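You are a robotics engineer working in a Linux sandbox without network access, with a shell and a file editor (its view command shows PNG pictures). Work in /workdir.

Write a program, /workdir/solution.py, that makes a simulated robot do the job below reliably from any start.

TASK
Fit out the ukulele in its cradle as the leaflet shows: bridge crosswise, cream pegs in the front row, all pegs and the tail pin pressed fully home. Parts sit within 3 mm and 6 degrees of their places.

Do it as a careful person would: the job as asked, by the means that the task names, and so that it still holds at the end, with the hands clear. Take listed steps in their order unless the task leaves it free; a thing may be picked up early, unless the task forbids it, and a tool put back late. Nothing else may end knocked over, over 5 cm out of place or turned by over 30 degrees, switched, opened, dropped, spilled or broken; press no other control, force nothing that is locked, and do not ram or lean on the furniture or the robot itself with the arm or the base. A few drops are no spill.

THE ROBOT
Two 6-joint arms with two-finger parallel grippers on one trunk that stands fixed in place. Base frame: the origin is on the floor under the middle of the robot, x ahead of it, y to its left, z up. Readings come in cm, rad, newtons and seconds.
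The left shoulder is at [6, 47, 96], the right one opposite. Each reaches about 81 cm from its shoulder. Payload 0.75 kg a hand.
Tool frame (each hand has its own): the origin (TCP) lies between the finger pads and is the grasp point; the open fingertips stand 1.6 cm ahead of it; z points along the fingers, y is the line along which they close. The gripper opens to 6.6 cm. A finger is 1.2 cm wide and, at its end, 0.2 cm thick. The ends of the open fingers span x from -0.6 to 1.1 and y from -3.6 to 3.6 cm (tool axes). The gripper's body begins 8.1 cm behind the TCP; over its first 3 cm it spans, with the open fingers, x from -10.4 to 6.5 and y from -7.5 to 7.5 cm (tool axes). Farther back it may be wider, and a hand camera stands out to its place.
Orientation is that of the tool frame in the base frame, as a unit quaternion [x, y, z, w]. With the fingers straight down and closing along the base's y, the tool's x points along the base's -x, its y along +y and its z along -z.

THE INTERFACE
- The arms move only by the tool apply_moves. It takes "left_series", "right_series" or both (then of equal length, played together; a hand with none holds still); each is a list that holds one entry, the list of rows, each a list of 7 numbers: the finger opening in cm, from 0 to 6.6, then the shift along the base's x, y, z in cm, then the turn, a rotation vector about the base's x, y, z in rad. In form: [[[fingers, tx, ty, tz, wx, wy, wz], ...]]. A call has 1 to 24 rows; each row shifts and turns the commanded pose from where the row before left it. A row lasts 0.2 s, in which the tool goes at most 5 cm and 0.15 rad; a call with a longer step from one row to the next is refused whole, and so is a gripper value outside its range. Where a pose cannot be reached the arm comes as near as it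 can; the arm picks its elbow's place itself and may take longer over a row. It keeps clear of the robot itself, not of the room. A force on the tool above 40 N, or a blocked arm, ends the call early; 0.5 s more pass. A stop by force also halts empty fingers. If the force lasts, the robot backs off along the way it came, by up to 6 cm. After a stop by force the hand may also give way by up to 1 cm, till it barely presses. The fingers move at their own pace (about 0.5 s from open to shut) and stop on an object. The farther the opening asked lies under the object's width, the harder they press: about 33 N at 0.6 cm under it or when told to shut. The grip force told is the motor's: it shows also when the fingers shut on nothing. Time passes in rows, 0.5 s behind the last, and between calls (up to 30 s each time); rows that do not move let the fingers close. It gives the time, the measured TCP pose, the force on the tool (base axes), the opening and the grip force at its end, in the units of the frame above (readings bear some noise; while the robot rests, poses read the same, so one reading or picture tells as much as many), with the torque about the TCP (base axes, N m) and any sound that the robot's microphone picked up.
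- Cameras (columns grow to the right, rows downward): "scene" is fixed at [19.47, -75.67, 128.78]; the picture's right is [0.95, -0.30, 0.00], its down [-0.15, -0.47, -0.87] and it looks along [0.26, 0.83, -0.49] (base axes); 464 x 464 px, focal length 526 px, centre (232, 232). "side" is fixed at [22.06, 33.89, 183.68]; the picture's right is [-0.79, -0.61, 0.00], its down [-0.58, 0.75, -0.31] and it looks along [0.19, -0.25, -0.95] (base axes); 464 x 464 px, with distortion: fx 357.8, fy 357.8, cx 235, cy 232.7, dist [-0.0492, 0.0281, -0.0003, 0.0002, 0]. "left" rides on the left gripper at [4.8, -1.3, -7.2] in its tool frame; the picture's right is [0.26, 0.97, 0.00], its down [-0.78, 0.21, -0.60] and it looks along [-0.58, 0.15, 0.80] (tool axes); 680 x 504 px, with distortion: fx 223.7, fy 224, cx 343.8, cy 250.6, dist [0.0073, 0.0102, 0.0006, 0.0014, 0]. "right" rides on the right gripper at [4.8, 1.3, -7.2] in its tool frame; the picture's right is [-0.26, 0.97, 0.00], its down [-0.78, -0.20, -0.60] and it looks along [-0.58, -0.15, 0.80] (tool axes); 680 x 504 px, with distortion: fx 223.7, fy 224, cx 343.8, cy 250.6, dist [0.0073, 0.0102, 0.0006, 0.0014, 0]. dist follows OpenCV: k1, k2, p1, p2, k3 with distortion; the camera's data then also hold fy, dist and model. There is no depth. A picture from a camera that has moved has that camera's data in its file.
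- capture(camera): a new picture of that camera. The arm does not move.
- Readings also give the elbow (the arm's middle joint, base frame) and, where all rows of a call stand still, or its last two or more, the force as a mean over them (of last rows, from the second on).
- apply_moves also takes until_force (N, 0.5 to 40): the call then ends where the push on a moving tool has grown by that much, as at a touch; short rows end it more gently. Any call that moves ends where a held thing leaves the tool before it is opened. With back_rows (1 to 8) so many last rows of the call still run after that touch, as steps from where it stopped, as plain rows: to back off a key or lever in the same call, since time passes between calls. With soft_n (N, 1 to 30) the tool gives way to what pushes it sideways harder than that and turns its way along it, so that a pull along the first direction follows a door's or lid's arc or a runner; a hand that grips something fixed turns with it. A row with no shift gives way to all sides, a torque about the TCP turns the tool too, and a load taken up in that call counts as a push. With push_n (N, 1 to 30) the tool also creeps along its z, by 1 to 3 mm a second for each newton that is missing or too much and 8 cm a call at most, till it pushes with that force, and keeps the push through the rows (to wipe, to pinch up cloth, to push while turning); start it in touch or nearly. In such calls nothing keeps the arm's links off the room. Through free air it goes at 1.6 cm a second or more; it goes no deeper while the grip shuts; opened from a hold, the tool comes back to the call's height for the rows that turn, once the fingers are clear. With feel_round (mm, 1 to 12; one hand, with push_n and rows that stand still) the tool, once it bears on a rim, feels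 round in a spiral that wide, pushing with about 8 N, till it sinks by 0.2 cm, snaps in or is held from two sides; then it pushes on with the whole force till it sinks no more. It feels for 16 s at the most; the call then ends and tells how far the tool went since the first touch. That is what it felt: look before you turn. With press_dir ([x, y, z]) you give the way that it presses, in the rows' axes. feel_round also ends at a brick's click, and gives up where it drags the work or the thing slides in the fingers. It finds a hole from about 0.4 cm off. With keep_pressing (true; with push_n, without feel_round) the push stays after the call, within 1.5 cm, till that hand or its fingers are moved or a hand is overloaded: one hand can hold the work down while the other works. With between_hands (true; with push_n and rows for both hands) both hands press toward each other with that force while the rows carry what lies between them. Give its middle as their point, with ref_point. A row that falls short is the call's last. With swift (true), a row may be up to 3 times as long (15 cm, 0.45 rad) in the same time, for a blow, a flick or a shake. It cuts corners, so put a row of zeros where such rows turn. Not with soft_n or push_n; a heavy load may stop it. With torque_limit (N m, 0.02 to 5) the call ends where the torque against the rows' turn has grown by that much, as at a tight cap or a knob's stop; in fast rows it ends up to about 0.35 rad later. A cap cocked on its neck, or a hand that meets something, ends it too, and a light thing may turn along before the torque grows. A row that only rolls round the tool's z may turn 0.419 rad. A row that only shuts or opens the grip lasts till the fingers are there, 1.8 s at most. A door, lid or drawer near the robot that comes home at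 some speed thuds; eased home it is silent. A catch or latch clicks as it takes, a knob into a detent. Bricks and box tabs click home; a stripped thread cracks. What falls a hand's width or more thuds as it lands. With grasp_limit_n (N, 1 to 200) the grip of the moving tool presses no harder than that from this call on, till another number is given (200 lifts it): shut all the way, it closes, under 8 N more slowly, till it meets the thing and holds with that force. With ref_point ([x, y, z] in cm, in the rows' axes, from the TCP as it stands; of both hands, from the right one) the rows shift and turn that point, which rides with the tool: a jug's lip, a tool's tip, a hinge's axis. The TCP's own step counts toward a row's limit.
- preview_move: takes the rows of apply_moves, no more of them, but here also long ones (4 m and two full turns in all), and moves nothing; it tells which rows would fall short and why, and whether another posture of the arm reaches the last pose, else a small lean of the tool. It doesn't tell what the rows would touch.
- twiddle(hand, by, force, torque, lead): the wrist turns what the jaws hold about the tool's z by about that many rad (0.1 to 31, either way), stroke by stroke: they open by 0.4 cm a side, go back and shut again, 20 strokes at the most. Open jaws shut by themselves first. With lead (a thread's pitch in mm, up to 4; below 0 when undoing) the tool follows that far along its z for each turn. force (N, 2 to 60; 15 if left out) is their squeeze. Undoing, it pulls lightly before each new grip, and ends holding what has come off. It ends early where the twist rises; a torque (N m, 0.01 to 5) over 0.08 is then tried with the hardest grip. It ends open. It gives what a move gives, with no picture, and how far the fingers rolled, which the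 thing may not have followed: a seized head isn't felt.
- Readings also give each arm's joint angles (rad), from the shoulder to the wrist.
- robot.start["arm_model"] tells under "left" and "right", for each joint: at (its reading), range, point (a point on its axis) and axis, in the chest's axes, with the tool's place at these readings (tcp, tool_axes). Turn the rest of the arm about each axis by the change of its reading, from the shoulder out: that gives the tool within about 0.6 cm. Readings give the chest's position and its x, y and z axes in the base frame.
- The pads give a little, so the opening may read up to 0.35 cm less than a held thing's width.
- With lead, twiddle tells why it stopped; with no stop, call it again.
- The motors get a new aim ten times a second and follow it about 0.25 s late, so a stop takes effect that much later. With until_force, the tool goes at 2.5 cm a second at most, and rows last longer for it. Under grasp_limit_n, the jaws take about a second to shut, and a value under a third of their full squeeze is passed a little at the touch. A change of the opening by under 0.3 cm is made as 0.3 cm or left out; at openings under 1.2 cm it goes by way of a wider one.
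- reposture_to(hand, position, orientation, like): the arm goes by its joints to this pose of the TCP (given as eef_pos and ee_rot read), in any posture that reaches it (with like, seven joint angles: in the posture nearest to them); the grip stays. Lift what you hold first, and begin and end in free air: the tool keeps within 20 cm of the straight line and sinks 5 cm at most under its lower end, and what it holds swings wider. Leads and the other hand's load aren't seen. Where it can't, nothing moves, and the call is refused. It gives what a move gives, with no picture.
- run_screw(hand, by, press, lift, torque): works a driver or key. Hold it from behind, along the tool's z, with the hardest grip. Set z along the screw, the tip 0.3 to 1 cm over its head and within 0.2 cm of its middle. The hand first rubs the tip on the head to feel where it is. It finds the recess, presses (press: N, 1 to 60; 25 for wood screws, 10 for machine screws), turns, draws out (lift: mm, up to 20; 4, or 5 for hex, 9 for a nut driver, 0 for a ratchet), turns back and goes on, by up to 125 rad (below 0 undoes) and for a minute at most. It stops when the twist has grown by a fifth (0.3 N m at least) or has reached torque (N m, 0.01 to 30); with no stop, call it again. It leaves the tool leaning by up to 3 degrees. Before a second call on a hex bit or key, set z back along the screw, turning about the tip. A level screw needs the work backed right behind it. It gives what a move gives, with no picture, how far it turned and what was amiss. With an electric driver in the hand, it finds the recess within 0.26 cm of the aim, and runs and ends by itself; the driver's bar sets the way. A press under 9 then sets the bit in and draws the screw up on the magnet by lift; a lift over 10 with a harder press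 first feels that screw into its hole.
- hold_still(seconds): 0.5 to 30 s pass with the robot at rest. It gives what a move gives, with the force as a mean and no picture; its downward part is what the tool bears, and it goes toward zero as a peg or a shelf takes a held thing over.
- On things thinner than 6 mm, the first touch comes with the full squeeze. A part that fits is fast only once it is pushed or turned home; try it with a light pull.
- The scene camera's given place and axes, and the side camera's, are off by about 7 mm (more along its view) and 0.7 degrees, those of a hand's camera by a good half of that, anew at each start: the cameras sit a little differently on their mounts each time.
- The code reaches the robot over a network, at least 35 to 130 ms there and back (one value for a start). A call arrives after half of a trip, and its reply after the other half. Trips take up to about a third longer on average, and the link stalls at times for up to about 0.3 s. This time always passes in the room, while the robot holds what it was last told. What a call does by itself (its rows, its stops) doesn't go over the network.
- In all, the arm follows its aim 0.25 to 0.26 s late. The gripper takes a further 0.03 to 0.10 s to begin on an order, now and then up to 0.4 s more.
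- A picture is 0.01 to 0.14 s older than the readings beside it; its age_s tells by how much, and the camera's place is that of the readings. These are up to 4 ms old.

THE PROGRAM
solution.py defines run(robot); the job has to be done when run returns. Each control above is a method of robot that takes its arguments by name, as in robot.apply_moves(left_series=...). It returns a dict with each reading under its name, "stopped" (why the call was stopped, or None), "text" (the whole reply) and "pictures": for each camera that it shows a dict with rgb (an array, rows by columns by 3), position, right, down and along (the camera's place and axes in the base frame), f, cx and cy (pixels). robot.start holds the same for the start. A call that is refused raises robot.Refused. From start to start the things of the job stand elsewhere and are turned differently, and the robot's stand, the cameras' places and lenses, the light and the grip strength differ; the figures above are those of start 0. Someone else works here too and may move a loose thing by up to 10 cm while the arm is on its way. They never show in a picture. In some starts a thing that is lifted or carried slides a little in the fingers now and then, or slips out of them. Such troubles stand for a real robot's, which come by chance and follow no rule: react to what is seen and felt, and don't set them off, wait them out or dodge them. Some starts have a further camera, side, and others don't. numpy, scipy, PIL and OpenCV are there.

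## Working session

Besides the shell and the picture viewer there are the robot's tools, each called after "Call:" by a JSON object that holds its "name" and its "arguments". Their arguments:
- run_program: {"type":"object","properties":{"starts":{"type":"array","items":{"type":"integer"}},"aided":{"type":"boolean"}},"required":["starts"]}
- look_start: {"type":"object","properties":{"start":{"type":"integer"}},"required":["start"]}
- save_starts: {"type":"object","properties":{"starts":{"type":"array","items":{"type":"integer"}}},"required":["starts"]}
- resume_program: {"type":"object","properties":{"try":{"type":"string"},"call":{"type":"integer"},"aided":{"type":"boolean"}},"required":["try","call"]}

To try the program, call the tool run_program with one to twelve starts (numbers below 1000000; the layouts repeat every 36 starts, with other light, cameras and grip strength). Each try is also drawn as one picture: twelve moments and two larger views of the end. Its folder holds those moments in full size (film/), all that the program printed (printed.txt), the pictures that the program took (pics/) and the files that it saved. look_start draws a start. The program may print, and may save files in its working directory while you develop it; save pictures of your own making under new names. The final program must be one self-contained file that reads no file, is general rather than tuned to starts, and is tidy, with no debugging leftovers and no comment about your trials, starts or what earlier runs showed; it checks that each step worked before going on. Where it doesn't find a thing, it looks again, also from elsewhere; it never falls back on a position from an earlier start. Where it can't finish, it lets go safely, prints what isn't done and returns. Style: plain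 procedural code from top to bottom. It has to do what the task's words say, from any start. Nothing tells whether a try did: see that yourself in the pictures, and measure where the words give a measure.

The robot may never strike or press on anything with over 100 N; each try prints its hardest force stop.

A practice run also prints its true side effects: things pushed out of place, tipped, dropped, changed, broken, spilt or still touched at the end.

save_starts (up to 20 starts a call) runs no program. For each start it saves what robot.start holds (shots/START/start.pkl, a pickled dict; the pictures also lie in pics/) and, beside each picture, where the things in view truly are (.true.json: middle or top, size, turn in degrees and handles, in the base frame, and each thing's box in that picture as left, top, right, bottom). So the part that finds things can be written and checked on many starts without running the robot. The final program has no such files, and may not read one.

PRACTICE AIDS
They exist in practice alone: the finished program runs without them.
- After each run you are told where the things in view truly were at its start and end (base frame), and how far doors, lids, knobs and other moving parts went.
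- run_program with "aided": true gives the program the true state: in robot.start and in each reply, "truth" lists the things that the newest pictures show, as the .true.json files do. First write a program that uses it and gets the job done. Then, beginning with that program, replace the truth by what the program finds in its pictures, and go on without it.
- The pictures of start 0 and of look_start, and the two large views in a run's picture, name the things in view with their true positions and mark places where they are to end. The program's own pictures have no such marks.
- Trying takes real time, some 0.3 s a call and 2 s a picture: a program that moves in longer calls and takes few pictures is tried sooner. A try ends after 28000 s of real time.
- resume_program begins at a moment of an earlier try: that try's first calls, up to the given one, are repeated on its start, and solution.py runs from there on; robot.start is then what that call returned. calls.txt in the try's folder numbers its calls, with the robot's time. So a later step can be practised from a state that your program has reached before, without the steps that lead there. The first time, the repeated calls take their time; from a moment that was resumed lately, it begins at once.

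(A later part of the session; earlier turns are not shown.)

```bash
cd /workdir && cat src/00_head* src/10_geom* src/15_kin* src/50_arm*
```

```text
"""Fits out the Tahitian ukulele in its cradle, in the order of the leaflet."""
import cv2
import numpy as np
from scipy.spatial import ConvexHull
from scipy.spatial.transform import Rotation

# ---------------------------------------------------------------- poses (4 x 4 matrices, cm)

UP = np.array([0.0, 0.0, 1.0])
DEG = np.pi / 180


def unit(v):
    v = np.asarray(v, float)
    return v / np.maximum(np.linalg.norm(v, axis=-1, keepdims=True), 1e-12)


def pose(place=(0, 0, 0), axes=np.eye(3)):
    T = np.eye(4)
    T[:3, :3], T[:3, 3] = axes, place
    return T


def turn(rotvec):
    return Rotation.from_rotvec(np.reshape(rotvec, (-1, 3))).as_matrix().reshape(np.shape(rotvec) + (3,))


def spin(axis, degrees):
    return pose(axes=turn(np.eye(3)["xyz".index(axis)] * degrees * DEG))


def inv(T):
    return pose(-T[:3, :3].T @ T[:3, 3], T[:3, :3].T)


def carry(T, points):
    return np.asarray(points, float) @ T[:3, :3].T + T[:3, 3]


def shifted(T, shift):
    return pose(T[:3, 3] + shift, T[:3, :3])


def twisted(T, twist):
    """T shifted by twist[:3] and turned by twist[3:] about its own origin, in the outer axes."""
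    return pose(T[:3, 3] + twist[:3], turn(twist[3:]) @ T[:3, :3])


def twist_to(A, B):
    return np.r_[B[:3, 3] - A[:3, 3], Rotation.from_matrix(B[:3, :3] @ A[:3, :3].T).as_rotvec()]


def skew(v):
    v = np.asarray(v, float)
    o = np.zeros(v.shape[:-1])
    rows = [[o, -v[..., 2], v[..., 1]], [v[..., 2], o, -v[..., 0]], [-v[..., 1], v[..., 0], o]]
    return np.stack([np.stack(r, -1) for r in rows], -2)


def spread(shift, degrees, axes=np.eye(3)):
    """Covariance of a twist from its deviations along and about the given axes."""
    A = np.kron(np.eye(2), axes)
    return A @ np.diag(np.r_[np.ones(3) * shift, np.ones(3) * degrees * DEG] ** 2) @ A.T


def lever(cov, arm):
    """The covariance of a twist, taken about a point that lies `arm` from its pivot."""
    A = np.eye(6)
    A[:3, 3:] = -skew(arm)
    return A @ cov @ A.T


def heading(T):
    return np.arctan2(T[1, 0], T[0, 0]) / DEG


def lean(T):
    return np.arccos(np.clip(T[2, 2], -1, 1)) / DEG


# ---------------------------------------------------------------- arm kinematics

TURNING = [0, 1, 3, 4, 5, 6]
WRIST_AXES = np.array([[0.0, 0.0, 1.0], [0.0, 1.0, 0.0], [-1.0, 0.0, 0.0]])


def about(axis, angles):
    return turn(np.multiply.outer(angles, np.eye(3)[axis]))


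def links_of(start, hand):
    """Lengths and joint limits of an arm, from the robot's own model."""
    model = start["arm_model"][hand]
    points, at = np.array(model["point"]), np.array(model["at"])
    upper, ahead = points[3] - points[1], np.cross(model["axis"][1], UP)
    return dict(shoulder=points[1] + start["chest position"], upper=np.linalg.norm(upper),
                rest=np.arctan2(upper[2], upper @ ahead) + at[1], fore=np.linalg.norm(points[5] - points[3]),
                hand=np.linalg.norm(model["tcp"] - points[5]), sense=model["axis"][0][2], limits=np.array(model["range"])[TURNING])


def skeleton(links, q):
    """The tool's pose, and a point and the direction of each joint's axis."""
    s = links["sense"]
    waist = about(2, s * q[0])
    fore = waist @ about(1, q[1] + q[2] - np.pi / 2) @ about(0, s * q[3])
    hand = fore @ about(1, q[4]) @ about(0, s * q[5])
    elbow = links["shoulder"] + links["upper"] * (waist @ about(1, q[1] - links["rest"]))[:, 0]
    wrist = elbow + links["fore"] * fore[:, 0]
    points = np.array([links["shoulder"], links["shoulder"], elbow, wrist, wrist, wrist])
    axes = np.array([s * UP, waist[:, 1], waist[:, 1], s * fore[:, 0], fore[:, 1], s * hand[:, 0]])
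    return pose(wrist + links["hand"] * hand[:, 0], hand @ WRIST_AXES), points, axes


def tool_at(links, q):
    return skeleton(links, q)[0]


def within_reach(links, q, bend):
    """The joints inside their limits, the hand drawn in till the elbow has that bend at least."""
    q = q + max(0, bend - q[2]) * np.array([0, -0.5, 1, 0, -0.5, 0])
    return np.clip(q, links["limits"][:, 0] + 0.04, links["limits"][:, 1] - 0.04)


def joints_for(links, T):
    """Joint angles, elbow up, for one tool pose or a stack of them. Out of reach the elbow comes out straight."""
    s, a, b = links["sense"], links["upper"], links["fore"]
    wrist = T[..., :3, 3] - links["hand"] * T[..., :3, 2] - links["shoulder"]
    far = np.linalg.norm(wrist, axis=-1)
    bearing, rise = np.arctan2(wrist[..., 1], wrist[..., 0]), np.arcsin(wrist[..., 2] / far)
    upper = rise + np.arccos(np.clip((a * a + far * far - b * b) / (2 * a * far), -1, 1))
    fore = rise - np.arccos(np.clip((b * b + far * far - a * a) / (2 * b * far), -1, 1))
    M = np.swapaxes(about(2, bearing) @ about(1, -fore), -1, -2) @ T[..., :3, :3] @ WRIST_AXES.T
    shoulder = links["rest"] - upper
    return np.stack([s * bearing, shoulder, np.pi / 2 - fore - shoulder, s * np.arctan2(M[..., 1, 0], -M[..., 2, 0]),
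                     np.arccos(np.clip(M[..., 0, 0], -1, 1)), s * np.arctan2(M[..., 0, 1], M[..., 0, 2])], -1)


# ---------------------------------------------------------------- the arms
# A joint rests short of its aim by its sag and friction. That lag is learnt for either way of moving and added to the aim.

LAGS = np.array([[0, -1.1, -0.5, 0, 0, 0], [0.11, 1.05, 0.45, 0.15, 0.25, 0.14]]).T * DEG
LAG_DOUBT = np.array([[0.1, 0.4, 0.4, 0.15, 0.2, 0.15], [0.05, 0.25, 0.15, 0.08, 0.1, 0.08]]).T * DEG
LAG_SCATTER = np.array([0.1, 0.16, 0.19, 0.14, 0.18, 0.16]) * DEG
LAG_DRIFT = np.array([0.01, 0.05, 0.06, 0.04, 0.06, 0.05]) * DEG
STIFFNESS = np.array([43, 265, 227, 40, 50, 15]) * 100.0
WIDE_OPEN = 6.6
LEAST_BEND = 0.4


def camera_pose(picture):
    u, _, v = np.linalg.svd(np.array([picture["right"], picture["down"], picture["along"]]).T)
    return pose(picture["position"], u @ v)


def add_arm(world, hand):
    start = world["robot"].start
    links, q = links_of(start, hand), np.array(start[hand + "_joint angles"])[TURNING]
    mount = inv(tool_at(links, q)) @ camera_pose(start["pictures"][hand])
    arm = add_thing(world, hand, links=links, q=q, aim=q, lags=LAGS.copy(), lag_cov=LAG_DOUBT[..., None] ** 2 * np.eye(2), opening=WIDE_OPEN,
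                    width=start[hand + "_width"], mount=mount, told_mount=mount, looked_from=q, astray=True)
    put(world, arm, tool_at(links, q), spread(0.5, 3))
    return arm


def misreading(arm):
    return twist_to(tool_at(arm["links"], arm["q"]), arm["local"])


def as_read(arm, T):
    """What the arm reads when its tool is truly at T (one pose or a stack)."""
    error, T = misreading(arm), np.array(T)
    T[..., :3, 3] -= error[:3]
    T[..., :3, :3] = turn(-error[3:]) @ T[..., :3, :3]
    return T


def note_joints(arm, q):
    arm.update(local=twisted(tool_at(arm["links"], q), misreading(arm)), q=q)


def note(world, reply):
    """Takes in a reply. The tool's place is read more finely than the joints, and so refines them."""
    for arm in world["arms"]:
        q = np.array(reply[arm["name"] + "_joint angles"])[TURNING]
        T, points, axes = skeleton(arm["links"], q)
        note_joints(arm, q + np.linalg.pinv(np.cross(axes, T[:3, 3] - points).T, 0.1) @ (reply[arm["name"] + "_eef_pos"] - T[:3, 3]))
        arm["width"] = reply[arm["name"] + "_width"]
    world["heard"] += str(reply.get("heard"))


def lag_terms(arm, q, way):
    """What sag and friction count for in the lags of joints that have moved that way. The shoulder's grow with the reach."""
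    reach = np.linalg.norm((tool_at(arm["links"], q)[:3, 3] - arm["links"]["shoulder"])[:2])
    return np.c_[np.ones(6), way] * np.array([1, reach / 50, 1, 1, 1, 1])[:, None]


def learn_lags(arm, way):
    terms = lag_terms(arm, arm["q"], way)
    for j in np.flatnonzero(way):
        cov, miss = arm["lag_cov"][j], arm["aim"][j] - arm["q"][j] - terms[j] @ arm["lags"][j]
        gain = cov @ terms[j] / max(terms[j] @ cov @ terms[j] + LAG_SCATTER[j] ** 2, abs(miss) * LAG_SCATTER[j] / 2)
        arm["lags"][j] += gain * miss
        cov -= np.outer(gain, terms[j] @ cov)


def send(world, arm, aims, **options):
    """Plays joint aims, a row each. True if they all ran."""
    rows = []
    for aim in aims:
        step = twist_to(tool_at(arm["links"], arm["aim"]), tool_at(arm["links"], aim))
        count = int(max(np.linalg.norm(step[:3]) / 4.8, np.linalg.norm(step[3:]) / 0.14)) + 1
        rows += [[float(arm["opening"]), *(step / count).tolist()]] * count
        arm["aim"] = aim
    for first in range(0, len(rows), 24):
        reply = world["robot"].apply_moves(**{arm["name"] + "_series": [rows[first:first + 24]]}, **options)
        note(world, reply)
        if reply["stopped"] or any("out of reach" in key for key in reply):
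            for other in world["arms"]:
                other.update(aim=other["q"], astray=True)
            return False
    return True


def bearing_down(arm, newtons):
    """How far the aim has to lie beyond the joints for the fingertips to press straight down with that force."""
    T, points, axes = skeleton(arm["links"], arm["q"])
    return np.cross(axes, carry(T, FINGERTIP) - points) @ (-newtons * UP) / STIFFNESS


def follow(world, arm, path, free=True, newtons=0):
    """Takes the joints along a path, ending with that push. In free air the lags are learnt from where they come to rest."""
    last, run, aims = arm["q"], np.zeros(6), []
    for k, q in enumerate(path):
        step = (q - last) * (np.abs(q - last) > 0.05 * DEG)
        last, run = last + step, step + run * (step * run >= 0)
        lag = (lag_terms(arm, q, np.sign(run)) * arm["lags"]).sum(1)
        aims += [] if aims else [arm["q"] + lag]
        aims.append(q + lag + bearing_down(arm, newtons * (k + 1) / len(path)))
    arm["lag_cov"][:, 0, 0] += LAG_DRIFT ** 2 * np.linalg.norm(np.abs(np.diff([arm["q"], *path], axis=0)).sum(0)) / DEG
    ran = send(world, arm, aims + aims[-1:])
    if ran and free and not arm["astray"]:
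        learn_lags(arm, np.sign(run) * (np.abs(run) > 0.3 * DEG))
    return ran


def relax(world, arm):
    """Takes the push off whatever the hand bears on."""
    follow(world, arm, [arm["q"]], free=False)


def path_through(arm, goals, pace):
    """Joint angles along straight lines through true poses of the tool, eased at each of them."""
    links, path = arm["links"], [arm["q"]]
    for goal in goals:
        a, b = path[-1], joints_for(links, as_read(arm, goal))
        A, B = tool_at(links, a), tool_at(links, b)
        count = 1 + int(np.ceil(1.5 * max(np.linalg.norm(B[:3, 3] - A[:3, 3]) / pace, np.abs(b - a).max() / 0.12)))
        for share in np.arange(1, count + 1) / count:
            share = share * share * (3 - 2 * share)
            path.append(joints_for(links, pose(A[:3, 3] + share * (B[:3, 3] - A[:3, 3]), tool_at(links, a + share * (b - a))[:3, :3])))
    return [within_reach(links, q, LEAST_BEND) for q in path[1:]]


def move(world, arm, *goals, pace=3.5, free=True, newtons=0):
    return follow(world, arm, path_through(arm, goals, pace), free, newtons)


def steer(world, arm, goal, within, free=True):
    """Moves till the readings have the tool at the goal."""
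    for _ in range(4):
        if not move(world, arm, goal, pace=1.0, free=free) or np.linalg.norm(arm["local"][:3, 3] - goal[:3, 3]) < within:
            break


def regain(world, arm):
    """After a stop the commanded pose is unknown: sets it anew, in free air."""
    for _ in range(3):
        if not arm["astray"]:
            return
        aim = within_reach(arm["links"], joints_for(arm["links"], shifted(tool_at(arm["links"], arm["q"]), 1.5 * UP)), 0.6)
        T = tool_at(arm["links"], aim)
        try:
            note(world, world["robot"].reposture_to(hand=arm["name"], position=T[:3, 3].tolist(), like=np.insert(aim, 2, 0).tolist(),
                                                    orientation=Rotation.from_matrix(T[:3, :3]).as_quat().tolist()))
            arm.update(aim=aim, astray=False)
        except world["robot"].Refused:
            send(world, arm, [aim + [0, -0.15, 0.2, 0, 0, 0]])


def fingers_to(world, arm, opening):
    arm["opening"] = float(np.clip(opening, 0, WIDE_OPEN))
    return send(world, arm, [arm["aim"]] * 3)


def look(world, arm):
    """A picture of the hand's camera, by which the hand is placed against the ukulele if that shows."""
    picture = world["robot"].capture(camera=arm["name"])["pictures"][arm["name"]]
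    note_joints(arm, joints_for(arm["links"], camera_pose(picture) @ inv(arm["told_mount"])))
    gone = twist_to(tool_at(arm["links"], arm["looked_from"]), tool_at(arm["links"], arm["q"]))
    far = np.linalg.norm(gone[:3]) + 8 * np.linalg.norm(gone[3:])
    loosen(world, arm, spread(min(0.05 + 0.025 * far, 0.5), min(0.15 + 0.07 * far, 1.5)))
    arm["looked_from"] = arm["q"]
    view = dict(read_picture(picture), arm=arm, pose=arm["local"] @ arm["mount"], fingers=fingers_shape(arm["width"]))
    if arm["mount"] is arm["told_mount"]:
        find_mount(world, view)
    arm["placed"] = locate(world, view, world["things"]["ukulele"], 0.55, spread(0.7, 2.5), loose=arm)
    return view


def find_mount(world, view):
    """Places the camera on its hand by the fingers in its picture."""
    arm = view["arm"]
    found = fit(dict(view, pose=arm["told_mount"]), view["fingers"], np.eye(4), lever(spread(0.35, 0.4), -arm["told_mount"][:3, 3]))
    if found["share"] > 0.7:
        arm["mount"] = inv(found["pose"]) @ arm["told_mount"]
        view["pose"] = arm["local"] @ arm["mount"]
        loosen(world, arm, spread(0.4, 0.4))


def pointing(arm, x, y, z, tilt, swing=0.5):
    """The tool at a place, leaning by that many degrees: straight ahead (swing 0), or away from its shoulder (swing 1)."""
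    bearing = np.arctan2(*(np.array([x, y]) - arm["links"]["shoulder"][:2])[::-1])
    return pose([x, y, z], about(2, swing * bearing) @ about(1, (180 - tilt) * DEG))
```

```bash
cd /workdir && cat src/20_* src/30_* src/35_*
```

```text
# ---------------------------------------------------------------- shapes

# A paint is a box in (log red/green, log blue/green, log green), taken against the table's green. Glossy paints have a second box.
PAINTS = {
    "table": [[(-0.09, 0.09), (-0.12, 0.12), (-0.85, 0.45)]],
    "orange": [[(0.46, 0.72), (-0.75, -0.03), (-0.62, 0.35)], [(0.34, 0.50), (-0.03, 0.20), (-0.10, 0.70)]],
    "wood": [[(0.31, 0.44), (-0.32, -0.04), (-0.40, 0.55)]],
    "cream": [[(0.18, 0.33), (-0.02, 0.25), (-0.45, 0.90)]],
    "brown": [[(0.30, 0.62), (-0.35, 0.15), (-1.50, -0.35)], [(0.28, 0.45), (0.00, 0.25), (-0.80, -0.08)]],
    "black": [[(-0.15, 0.60), (-0.45, 0.45), (-4.00, -0.85)]],
    "ebony": [[(-0.15, 0.45), (-0.30, 0.50), (-4.00, -1.00)], [(0.13, 0.32), (0.08, 0.32), (-1.00, -0.25)]],
    "ink": [[(-0.10, 1.60), (-1.60, 0.45), (-4.00, -0.55)]],
    "brass": [[(0.05, 1.00), (-2.20, -0.66), (-1.60, 0.10)], [(0.30, 0.60), (-1.10, -0.52), (-0.05, 0.90)]],
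    "teal": [[(-0.35, 0.12), (-0.15, 0.35), (-2.50, -0.70)], [(0.05, 0.22), (0.12, 0.32), (-0.90, 0.15)]],
    "petal": [[(0.12, 0.32), (0.02, 0.30), (-0.25, 1.20)]],
    "any": [[(-9, 9), (-9, 9), (-9, 9)]],
}
PAINT = {name: k for k, name in enumerate(PAINTS)}
PAINT_BOX = np.array([[boxes[0], boxes[-1]] for boxes in PAINTS.values()], np.float32)
PAINT_SOFT = np.array([0.05, 0.08, 0.14], np.float32)


def circle(radius, x=0.0, y=0.0, n=24):
    a = np.arange(n) * 2 * np.pi / n
    return np.c_[x + radius * np.cos(a), y + radius * np.sin(a)]


def oblong(length, width, x=0.0, y=0.0):
    return np.array([[1, 1], [-1, 1], [-1, -1], [1, -1]]) * [length / 2, width / 2] + [x, y]


def at_height(outline, z):
    return np.c_[outline, np.full(len(outline), float(z))]


def solid(points, paint, weight=1.0):
    """A convex piece. Its outline in a picture is fitted with that weight."""
    points = np.asarray(points, float)
    planes = np.unique(np.round(ConvexHull(points).equations, 5), axis=0)
    middle = points.mean(0)
    return dict(points=points, planes=planes, paint=PAINT[paint], weight=weight, middle=middle,
                radius=np.linalg.norm(points - middle, axis=1).max())


def prism(outline, z0, z1, paint, weight=1.0):
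    return solid(np.r_[at_height(outline, z0), at_height(outline, z1)], paint, weight)


def lathe(profile, paint, weight=1.0, x=0.0, y=0.0):
    return solid(np.vstack([at_height(circle(r, x, y), z) for r, z in profile]), paint, weight)


def marks(outline, z, breadth, inside, outside="any", weight=1.0, wall=0, closed=True):
    """Edges that run anticlockwise round a patch of that breadth on a level face, as rows of
    start, end, inner paint, outer paint, weight, the wall below (+1: seen, -1: hidden, 0: either), and breadth."""
    a = at_height(outline, z)
    rest = np.tile([PAINT[inside], PAINT[outside], weight, wall, breadth], (len(a), 1))
    rows = np.c_[a, np.roll(a, -1, 0), rest]
    return rows if closed else rows[:-1]


def shape(solids, edges=(), showing=1.0):
    """Of a shiny thing's edges only a share is showing."""
    return dict(solids=solids, marks=np.vstack([np.zeros((0, 11)), *edges]), showing=showing)


# ---------------------------------------------------------------- fitting shapes to pictures

GAMMA = 2.2
BLOOM = 0.3
SHAPE_ERROR = 0.03


def read_picture(picture):
    """A picture brought to even exposure, with the colour of the table in it and the camera's lens."""
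    rgb = picture["rgb"].astype(np.float32)
    few = rgb[::4, ::4].reshape(-1, 3)
    log = np.log(few + 2)
    green = (2 * log[:, 1] - log[:, 0] - log[:, 2] > 0.25) & (log[:, 1] > log[:, 0] + 0.03) & (few[:, 1] > 0.35 * np.percentile(few[:, 1], 80))
    table = np.median(few[green], axis=0) if green.mean() > 0.01 else np.array([0.83, 1, 0.76]) * 0.8 * np.percentile(few[:, 1], 80)
    gain = 120 / max(table[1], 5)
    return dict(rgb=rgb * np.float32(gain), table=np.log(table * gain + 6).astype(np.float32), maps={},
                dist=np.array(picture.get("dist", np.zeros(5)), float), focal=np.array([picture["f"], picture.get("fy", picture["f"])]),
                centre=np.array([picture["cx"], picture["cy"]]) - 0.5)


def to_pixels(view, flat):
    """Pixels of points given on the plane one unit ahead of the camera."""
    k1, k2, p1, p2, _ = view["dist"]
    x, y = np.clip(flat[..., 0], -4, 4), np.clip(flat[..., 1], -4, 4)
    r2 = x * x + y * y
    gain = 1 + k1 * r2 + k2 * r2 * r2
    bent = np.stack([x * gain + 2 * p1 * x * y + p2 * (r2 + 2 * x * x), y * gain + p1 * (r2 + 2 * y * y) + 2 * p2 * x * y], -1)
    return bent * view["focal"] + view["centre"]


def from_pixels(view, pixels):
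    flat = (np.asarray(pixels, float) - view["centre"]) / view["focal"]
    for _ in range(12):
        flat = flat + 0.8 * (pixels - to_pixels(view, flat)) / view["focal"]
    return np.concatenate([flat, np.ones(flat.shape[:-1] + (1,))], -1)


def flatten(points):
    return points[..., :2] / np.maximum(points[..., 2:], 0.3)


def project(view, points):
    return to_pixels(view, flatten(carry(inv(view["pose"]), points)))


def in_frame(view, pixels, margin=3):
    height, width = view["rgb"].shape[:2]
    return ((pixels >= margin) & (pixels <= [width - 1 - margin, height - 1 - margin])).all(-1)


def lookup(image, pixels, border=cv2.BORDER_REPLICATE):
    return cv2.remap(image, pixels.astype(np.float32), None, cv2.INTER_LINEAR, borderMode=border)


def hues(view, rgb):
    log = np.log(np.maximum(rgb, 0) + 6) - view["table"]
    return np.stack([log[..., 0] - log[..., 1], log[..., 2] - log[..., 1], log[..., 1]], -1)


def likeness(hue, boxes):
    excess = [np.maximum(np.maximum(boxes[..., k, :, 0] - hue, hue - boxes[..., k, :, 1]), 0) / PAINT_SOFT for k in (0, 1)]
    return np.exp(-0.5 * np.minimum(*(np.einsum("...i,...i", e, e) for e in excess)))


def paint_map(view, paint, blur=0):
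    maps = view["maps"]
    if "hue" not in maps:
        maps["hue"] = hues(view, cv2.GaussianBlur(view["rgb"], (0, 0), 0.7))
    if (paint, blur) not in maps:
        maps[paint, blur] = (cv2.GaussianBlur(paint_map(view, paint), (0, 0), blur) if blur
                             else likeness(maps["hue"], PAINT_BOX[paint]))
    return maps[paint, blur]


def cast(rays, pieces, own=None):
    """Depth and paint of what rays from the camera meet first. Pieces are (solid, its pose in the camera's frame)."""
    depth, paint = np.full(len(rays), np.inf), np.full(len(rays), PAINT["any"])
    directions = unit(rays)
    for k, (piece, T) in enumerate(pieces):
        middle = carry(T, piece["middle"])
        far = np.linalg.norm(middle)
        near = directions @ middle > (np.sqrt(far ** 2 - piece["radius"] ** 2) if far > piece["radius"] else -far)
        if own is not None:
            near &= own != k
        if not near.any():
            continue
        normals = piece["planes"][:, :3] @ T[:3, :3].T
        offsets = piece["planes"][:, 3] - normals @ T[:3, 3]
        rate = rays[near] @ normals.T
        rate[np.abs(rate) < 1e-9] = 1e-9
        t = -offsets / rate
        enter, leave = np.where(rate < 0, t, 0).max(1), np.where(rate > 0, t, np.inf).min(1)
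        hit = (enter < leave) & (enter < depth[near])
        rows = np.flatnonzero(near)[hit]
        depth[rows], paint[rows] = enter[hit], piece["paint"]
    return depth, paint


def pieces_of(view, placed):
    to_camera = inv(view["pose"])
    return [(piece, to_camera @ T) for form, T in placed for piece in form["solids"]]


def edge_samples(view, placed, others=(), step=3.0, margin=2.0):
    """Points along the edges of the placed shapes that the camera sees past each other and the other shapes."""
    rows, count = [np.zeros((0, 10))], 0
    for form, T in placed:
        C = inv(view["pose"]) @ T
        m = form["marks"]
        a, b = carry(C, m[:, :3]), carry(C, m[:, 3:6])
        wall_seen = (np.cross(b - a, C[:3, 2]) * a).sum(1) < 0
        along, inward = (flatten(a + 0.01 * unit(step)) - flatten(a) for step in (b - a, np.cross(C[:3, 2], b - a)))
        breadth = 100 * view["focal"][0] * m[:, 10] * np.abs((unit(along)[:, ::-1] * inward) @ [1, -1])
        facing = np.clip((-unit(a) @ C[:3, 2] - 0.12) / 0.55, 0, 1)
        keep = (facing > 0.05) & (breadth > 2.4) & ((m[:, 9] == 0) | ((m[:, 9] > 0) == wall_seen))
        rows.append(np.c_[b, a, m[:, 6:8], m[:, 8] * facing ** 2, np.full(len(m), -1)][keep])
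        for piece in form["solids"]:
            points = carry(C, piece["points"])
            if piece["weight"] and points[:, 2].min() > 0.5:
                rim = points[cv2.convexHull(flatten(points).astype(np.float32) * 200, returnPoints=False)[:, 0]]
                rest = np.tile([piece["paint"], PAINT["any"], piece["weight"], count], (len(rim), 1))
                rows.append(np.c_[rim, np.roll(rim, -1, 0), rest])
            count += 1
    rows = np.vstack(rows)
    rows = rows[(rows[:, 2] > 0.5) & (rows[:, 5] > 0.5)]
    ends = to_pixels(view, flatten(rows[:, :6].reshape(-1, 2, 3)))
    lengths = np.minimum(np.linalg.norm(ends[:, 1] - ends[:, 0], axis=1), 900)
    total = np.cumsum(lengths)
    places = np.arange(step / 2, total[-1], step) if len(rows) else np.zeros(0)
    k = np.searchsorted(total, places)
    share = 1 - (total[k] - places) / np.maximum(lengths[k], 1e-9)
    rows = rows[k]
    share = share * rows[:, 2] / (share * rows[:, 2] + (1 - share) * rows[:, 5])
    points = rows[:, :3] + share[:, None] * (rows[:, 3:6] - rows[:, :3])
    flat = flatten(points)
    pixels = to_pixels(view, flat)
    along = unit(to_pixels(view, flatten(points + 1e-3 * unit(rows[:, 3:6] - rows[:, :3]))) - pixels)
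    outward = np.c_[along[:, 1], -along[:, 0]]
    keep = in_frame(view, pixels)
    rows, points, flat, pixels, outward = (v[keep] for v in (rows, points, flat, pixels, outward))
    inside, outside, own = rows[:, 6].astype(int), rows[:, 7].astype(int), rows[:, 9].astype(int)
    pieces, strangers = pieces_of(view, placed), pieces_of(view, others)
    keep = np.ones(len(rows), bool)
    for side in (-1, 1):
        rays = np.c_[flat + side * margin * outward / view["focal"], np.ones(len(flat))]
        (depth, paint), (cover, cover_paint) = cast(rays, pieces, own), cast(rays, strangers)
        keep &= (depth > points[:, 2] - np.where(own < 0, 0.25 + 0.035 * points[:, 2], 0.1)) & (cover > points[:, 2] - 0.1)
    keep &= (own < 0) | (np.where(depth < cover, paint, cover_paint) != inside)
    found = dict(points=carry(view["pose"], points), pixels=pixels, outward=outward, inside=inside, outside=outside, weight=rows[:, 8],
                 error=np.clip(SHAPE_ERROR * view["focal"][0] / points[:, 2], 1, 2))
    return {name: values[keep] for name, values in found.items()}


def pixel_rates(view, points, pivot):
    """How the pixels of points move as their body is twisted about the pivot."""
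    base = project(view, points)
    rates = np.stack([(project(view, points + 0.01 * e) - base) / 0.01 for e in np.eye(3)], -1)
    return np.concatenate([rates, -rates @ skew(points - pivot)], -1)


def find_edges(view, samples, reach):
    """For each sample: how far outward its edge lies in the picture, and how well that edge matches its paints."""
    pixels, outward = samples["pixels"], samples["outward"]
    steps = np.arange(-2 * (reach + 2), 2 * (reach + 2) + 1) / 2
    line = pixels[:, None] + steps[:, None] * outward[:, None]
    along = (outward[:, ::-1] * [1, -1])[:, None]
    profile = sum(lookup(view["rgb"], line + s * along) for s in (-0.8, 0, 0.8)) / 3
    hue = hues(view, profile)
    inner, outer = hue[:, :-8], hue[:, 8:]
    box_in, box_out = PAINT_BOX[samples["inside"]][:, None], PAINT_BOX[samples["outside"]][:, None]
    match = np.where((samples["outside"] == PAINT["any"])[:, None], 1 - 0.7 * likeness(outer, box_in), likeness(outer, box_out))
    match = match * likeness(inner, box_in)
    contrast = profile[:, 8:] - profile[:, :-8]
    slope = ((profile[:, 5:-3] - profile[:, 3:-5]) * unit(contrast)).sum(-1)
    level = profile[:, 4:-4].mean(-1) + 25
    quality = match * np.clip(slope / level / 0.12 - 0.25, 0, 1)
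    peak = (slope[:, 1:-1] >= slope[:, :-2]) & (slope[:, 1:-1] > slope[:, 2:])
    offsets = steps[5:-5]
    worth = peak * quality[:, 1:-1] * np.sqrt(np.maximum(slope[:, 1:-1], 0)) * np.exp(-(offsets / reach) ** 2)
    k, n = worth.argmax(1), np.arange(len(pixels))
    light = (profile[n[:, None], k[:, None] + np.arange(1, 10)] / 120) ** GAMMA
    rise = np.maximum(((light[:, 2:] - light[:, :-2]) * unit(light[:, -1] - light[:, 0])[:, None]).sum(-1), 1e-6) ** 3
    return offsets[k] + rise @ np.arange(-3, 4) / 2 / rise.sum(1), quality[n, k + 1] * peak[n, k]


def sift(view, form, T, cov, others, blurs, dice):
    """The pose within the covariance at which the shape's paints best lie on those of the picture."""
    start, root = T, np.linalg.cholesky(cov)
    mean, scatter = np.zeros(6), 2 * np.eye(6)
    for blur in blurs:
        T = twisted(start, root @ mean)
        s = edge_samples(view, [(form, T)], others, step=max(2.0, blur), margin=1.0)
        if len(s["pixels"]) < 8:
            return T
        thin = slice(None, None, 1 + len(s["pixels"]) // 260)
        s = {name: values[thin] for name, values in s.items()}
        rates = pixel_rates(view, s["points"], T[:3, 3]) @ root
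        free = s["outside"] == PAINT["any"]
        centre = mean
        for _ in range(3):
            tries = np.r_[[mean], dice.multivariate_normal(mean, scatter, 500)]
            pixels = s["pixels"] + np.einsum("nij,kj->kni", rates, tries - centre)
            score = np.zeros(pixels.shape[:2])
            for paint in np.unique(s["inside"]):
                rows, image = s["inside"] == paint, paint_map(view, paint, blur)
                span = (blur + 0.7) * s["outward"][rows]
                score[:, rows] = lookup(image, pixels[:, rows] - span) - lookup(image, pixels[:, rows] + span)
            for paint in np.unique(s["outside"][~free]):
                rows, image = s["outside"] == paint, paint_map(view, paint, blur)
                span = (blur + 0.7) * s["outward"][rows]
                score[:, rows] = (score[:, rows] + lookup(image, pixels[:, rows] + span) - lookup(image, pixels[:, rows] - span)) / 2
            total = (score * in_frame(view, pixels, 0)).mean(1) - 0.002 * (tries ** 2).sum(1)
            best = tries[np.argsort(-total)[:25]]
            mean, scatter = best[:6].mean(0), 0.85 * np.cov(best.T) + 0.2 * scatter
    return twisted(start, root @ mean)


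def snap(view, form, expected, cov, others, T):
    """Draws the shape's edges from pose T onto those of the picture, where all of them may lie outward by the bloom (pixels)."""
    prior = np.diag(np.full(7, BLOOM ** -2))
    prior[:6, :6] = np.linalg.inv(cov)
    for reach in (5, 3, 2):
        s = edge_samples(view, [(form, T)], others, step=2.5)
        if len(s["pixels"]) < 8:
            return dict(pose=expected, cov=cov, share=0.0, count=0)
        offsets, quality = find_edges(view, s, reach)
        rates = np.c_[np.einsum("ni,nij->nj", s["outward"], pixel_rates(view, s["points"], T[:3, 3])), np.ones(len(offsets))]
        offsets, rates = offsets / s["error"], rates / s["error"][:, None]
        gone, twist = np.r_[twist_to(expected, T), 0], np.zeros(7)
        for scale in np.geomspace(0.6 * reach, 0.22 * reach + 0.1, 6):
            weight = 1.5 * quality * s["weight"] / (1 + ((offsets - rates @ twist) / scale) ** 2) ** 2
            information = prior + (rates.T * weight) @ rates
            twist = np.linalg.solve(information, (rates.T * weight) @ offsets - prior @ gone)
        T = twisted(T, twist[:6])
    good = (quality > 0.25) & (np.abs(offsets - rates @ twist) < 1.0)
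    return dict(pose=T, cov=np.linalg.inv(information)[:6, :6], share=np.average(good, weights=s["weight"]) / form["showing"], count=int(good.sum()))


def merit(found):
    return found["share"] * found["count"] ** 0.5


def fit(view, form, T, cov, others=(), start=None, tries=3):
    """Fits a shape that is expected at T, within cov (start: where it is known to show). Gives its pose,
    that pose's covariance, the share of its visible edges that were found, and their number."""
    best = snap(view, form, T, cov, others, T if start is None else start)
    s = edge_samples(view, [(form, T)], others, step=6)
    if start is not None or len(s["pixels"]) < 4:
        return best
    rates = np.einsum("ni,nij->nj", s["outward"], pixel_rates(view, s["points"], T[:3, 3]))
    doubt = np.sqrt(np.einsum("ni,ij,nj", rates, cov, rates) / len(rates))
    blurs = [blur for blur in (16, 10, 6, 3, 1.5) if blur <= max(1.5, min(doubt, 0.3 * np.ptp(s["pixels"], axis=0).max()))]
    dice, rough = np.random.default_rng(0), T
    for _ in range(tries):
        rough = sift(view, form, rough, cov, others, blurs, dice)
        found = snap(view, form, T, cov, others, rough)
        if merit(found) > 1.05 * merit(best):
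            best = found
        if best["share"] > 0.75:
            break
    return best


# ---------------------------------------------------------------- the things of the job (cm)

# The ukulele's frame: the middle of the sound hole on the top face, y toward the tail.
HALF_BODY = np.array([[1.31, 10.54], [2.92, 10.26], [4.39, 9.63], [5.78, 8.57], [6.83, 7.08], [7.68, 5.47], [8.14, 3.41],
                      [8.33, 1.2], [8.31, -1.02], [7.83, -3.04], [7.08, -5.52], [5.88, -8.11], [5.12, -10.37], [4.55, -12.34],
                      [3.43, -14.69], [2.36, -16.59], [2.2, -18.0], [2.11, -25.0], [2.11, -31.89], [2.78, -33.09],
                      [3.72, -34.65], [3.85, -37.0], [3.95, -41.0], [3.97, -44.61], [3.45, -45.83], [2.53, -46.48], [1.38, -46.9]])
TOP_HEIGHT = 3.8
TAIL_HOLE, NUT_SLOT, DOWELS = 8.3, -31.85, (-14.5, -27.5)
MEDALLION_PITS = [(2.7, -8.5), (-2.7, -8.5)]
PEG_ROWS, PEG_COLUMNS = {"black": 2.3, "cream": -2.3}, (-35.5, -38.5, -41.5, -44.5)
FINGERTIP = np.array([0.34, 0.0, 1.6])


def mirrored(half):
    return np.r_[half[::-1], half * [-1, 1]]


def ukulele_shape():
    edges = [marks(mirrored(HALF_BODY), -0.1, 4, "orange", "table", 0.3, -1), marks(mirrored(HALF_BODY), -2.5, 4, "orange", "any", 0.1, 1),
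             marks(circle(0.43, 0, TAIL_HOLE, 16), 0, 0.85, "ink", "orange"), marks(oblong(3.66, 0.87, 0, NUT_SLOT), 0, 0.85, "ink", "orange", 0.5),
             marks(circle(5.05, n=48), 0, 0.5, "any", "orange", 0.3, -1)]
    for k in range(36):
        angles, radii = (10 * k + np.array([-4.18, 0, 4.18])) * DEG, np.array([5.47, 6.59, 5.47])
        edges.append(marks(np.c_[radii * np.cos(angles), radii * np.sin(angles)], 0, 0.5, "ink", "orange", closed=False))
    edges += [marks(circle(0.435, x, y, 16), 0, 0.85, "ink", "orange") for x in PEG_ROWS.values() for y in PEG_COLUMNS]
    edges += [marks(circle(1.45, x, y), 0, 1.5, "any", "orange", 0.5, -1) for x, y in MEDALLION_PITS]
    solids = [prism(mirrored(HALF_BODY[a:b]) * [0.97, 1], -2.5, -0.1, "orange", 0) for a, b in ((15, 19), (0, 16), (18, 27))]
    solids += [prism(circle(4.6), -1, -0.09, "ink", 0)] + [lathe([(0.3, 0), (0.3, 0.66), (0.19, 0.9)], "cream", 1, 0, y) for y in DOWELS]
    return shape(solids, edges)


def fingers_shape(width):
    """The two fingers at that opening, in the tool's frame."""
    wedge = np.array([(0.84, 0, 1.6), (-0.165, 0, 1.6), (0.84, 0.18, 1.6), (-0.165, 0.18, 1.6), (1.9, 0.55, -3.75), (1.9, 2.55, -3.75),
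                      (-2.69, 0.71, -5.45), (-2.69, 2.85, -5.45), (1.57, 0.7, -5.45), (1.57, 2.5, -5.45)])
    bulge = [(1.77, -3.8), (2.27, -4.3), (2.52, -4.85), (2.42, -5.45), (1.8, -5.85), (1.8, -9), (-2.8, -9), (-2.8, -5.3), (-0.3, -3.8)]
    root = np.array([(x, y, z) for x, z in bulge for y in (0.15 - 0.1 * z, 2.6)])
    return shape([solid(points * [1, side, 1] + [0, side * width / 2, 0], "black", weight)
                  for side in (-1, 1) for points, weight in ((wedge, 1), (root, 0))])


def peg_shape(paint):
    return shape([lathe([(0.3, 0), (0.4, 0.15), (0.4, 1.35)], paint, 0.2), lathe([(0.68, 1.35), (0.68, 1.56)], paint), lathe([(0.36, 1.56), (0.36, 2.39)], paint),
                  lathe([(0.64, 2.39), (0.8, 2.54), (0.8, 3.62), (0.58, 3.9)], paint)])


def pin_shape():
    return shape([lathe([(0.3, 0), (0.4, 0.15), (0.4, 1.35)], "brass", 0.3), lathe([(0.75, 1.35), (0.75, 1.57)], "brass", 0.6),
                  lathe([(0.45, 1.57), (0.9, 1.96), (0.9, 2.87), (0.6, 3.18)], "brass")],
                 [marks(circle(radius), z, 0.8, "brass", "brass", 0.6, wall) for radius, z, wall in ((0.6, 3.18, 0), (0.9, 2.87, 1), (0.9, 1.96, 1))], 0.82)


def medallion_shape():
    angles = np.arange(7, 18) * np.pi / 6
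    petal = np.c_[0.72 + 0.45 * np.cos(angles), 0.26 * np.sin(angles)]
    return shape([prism(circle(0.9), 1.3, 1.401, "petal", 0), lathe([(1.4, 0), (1.4, 1.2), (1.23, 1.4)], "teal", 0.5)],
                 [marks(petal @ about(2, k * np.pi / 3)[:2, :2], 1.4, 0.5, "petal", closed=False) for k in range(6)])


def soundboard_shape():
    return shape([prism(oblong(5.4, 1.8), 0.6, 1.8, "brown", 1.5), prism(circle(5, n=48), 0, 0.6, "wood", 0.7)],
                 [marks(oblong(4.47, 0.48), 1.8, 0.48, "ink", weight=0.5)])


def fretboard_shape():
    holes = [marks(circle(0.345, 0, y, 12), 0.8, 0.69, "any", "brown", 2) for y in (6.65, -6.35)]
    frets = [21.47 - 31.72 * 2 ** (-k / 12) for k in (1, *range(3, 13), 14, 15)]
    sides = [marks(np.array([[-1.9, y - side * 0.07], [1.9, y - side * 0.07]])[::-side], 0.82, 0.3, "brown", weight=0.3, closed=False)
             for y in frets for side in (-1, 1)]
    return shape([prism(oblong(4.2, 20.4), 0, 0.8, "brown")], holes + sides)


def rack_shape():
    return shape([prism(oblong(9.43, 23.9), 0, 1.75, "wood")])


def block_shape():
    return shape([prism(oblong(6, 10), 0, 1.0, "wood")], [marks(oblong(3.65, 0.9, 0, y), 1.0, 0.9, "any", "wood", 0.2) for y in (-3, 3)])


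def leaflet_shape():
    """The room behind the ukulele in which the leaflet leans back."""
    return shape([solid([(x, y, z - TOP_HEIGHT) for x, z in ((10, 0), (24, 27), (45, 27), (45, 0)) for y in (-56, 14)], "any", 0)])


def across(axis, width, heights, drawback=0.0):
    return [(np.array([0, 0, z]), np.eye(3)["xy".index(axis)], width, drawback + 0.3 * k) for k, z in enumerate(heights)]


# Per kind: its shape; the ways it can lie (turn about x, and the turn about z after which it looks the same); where to
# pinch it (point, closing direction, width, drawback); the step between turns that fit alike; the foot that goes into its
# seat, and how deep; by how many degrees to dip its far side along x and y, how far short of the seat to land it, and how
# far below to aim while it bears on the rim; from what depth on it is caught; how near the bottom it counts as home; whether
# it may wedge short of that; and the forces with which to push it in from the grip and to press it from above.
LOOSE_FIT = dict(depth=0.6, bearing=0.1, entry=0.06, home=0.27, pushes=(), presses=(6, 10))
PUSH_FIT = dict(lies=[(0, 15), (83, 360), (180, 15)], alike=15, foot=at_height(circle(0.3, n=8), 0), depth=1.35, cants=[(0, 0)], lead=(0, 0),
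                bearing=0.5, entry=0.2, home=-np.inf, pushes=(7, 14), presses=(18, 22, 26, 30, 26, 30))
KINDS = {
    "ukulele": dict(form=ukulele_shape(), lies=[(0, 360)], raised=TOP_HEIGHT - 2.5),
    "rack": dict(form=rack_shape(), lies=[(0, 180)]),
    "block": dict(form=block_shape(), lies=[(0, 180)]),
    "soundboard": dict(LOOSE_FIT, form=soundboard_shape(), lies=[(0, 180)], alike=180, foot=at_height(circle(5), 0), cants=[(1.8, 1.8)], lead=(0.25, 0.25),
                       pinches=across("y", 1.8, [1.1]) + across("x", 5.4, [1.1], 2.0)),
    "fretboard": dict(LOOSE_FIT, form=fretboard_shape(), lies=[(0, 180)], alike=360, raised=0.4, slant=(0.4, 3, 10), lookout=(-4.5, 0, 0),
                      foot=np.array([[0, 6.65, 0], [0, -6.35, 0]]), depth=0.9, cants=[(0, 0), (-5, 0), (-10, 0)], lead=(0.03, 0.03), bearing=0.4, entry=0.25,
                      pinches=[(np.array([0, y, 0.4]), np.eye(3)[0], 4.2, (y / 6) ** 2) for y in range(-8, 9, 2)]),
    "nut": dict(LOOSE_FIT, form=shape([prism(oblong(3.6, 0.8), 0, 1.8, "ebony")]), lies=[(0, 180), (90, 180)], alike=180,
                foot=at_height(oblong(3.6, 0.8), 0), cants=[(4, 4)], lead=(0.4, 0.13), rocks=5,
                pinches=across("y", 0.8, [1.1, 1.35, 1.55]) + across("x", 3.6, [1.1, 1.4], 0.6)),
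    "saddle": dict(LOOSE_FIT, form=shape([prism(oblong(4.4, 0.4), 0, 1.9, "cream")]), lies=[(0, 180), (90, 180)], alike=180,
                   foot=at_height(oblong(4.4, 0.4), 0), cants=[(3.5, 6)], lead=(0.4, 0.12), rocks=5,
                   pinches=across("y", 0.4, [1.2]) + across("x", 4.4, [1.2], 0.6)),
    "medallion": dict(LOOSE_FIT, form=medallion_shape(), lies=[(0, 60), (90, 360), (180, 15)], alike=15, foot=at_height(circle(1.4), 0), cants=[(6, 6)], lead=(0.25, 0.25),
                      pinches=across("x", 2.8, [0.85])),
    "tail pin": dict(PUSH_FIT, form=pin_shape(), pinches=across("x", 1.8, [2.2])),
    "cream peg": dict(PUSH_FIT, form=peg_shape("cream"), pinches=across("x", 1.6, [2.75])),
    "black peg": dict(PUSH_FIT, form=peg_shape("ebony"), pinches=across("x", 1.6, [2.75])),
}


def is_round(part):
    return part["alike"] <= 15
```

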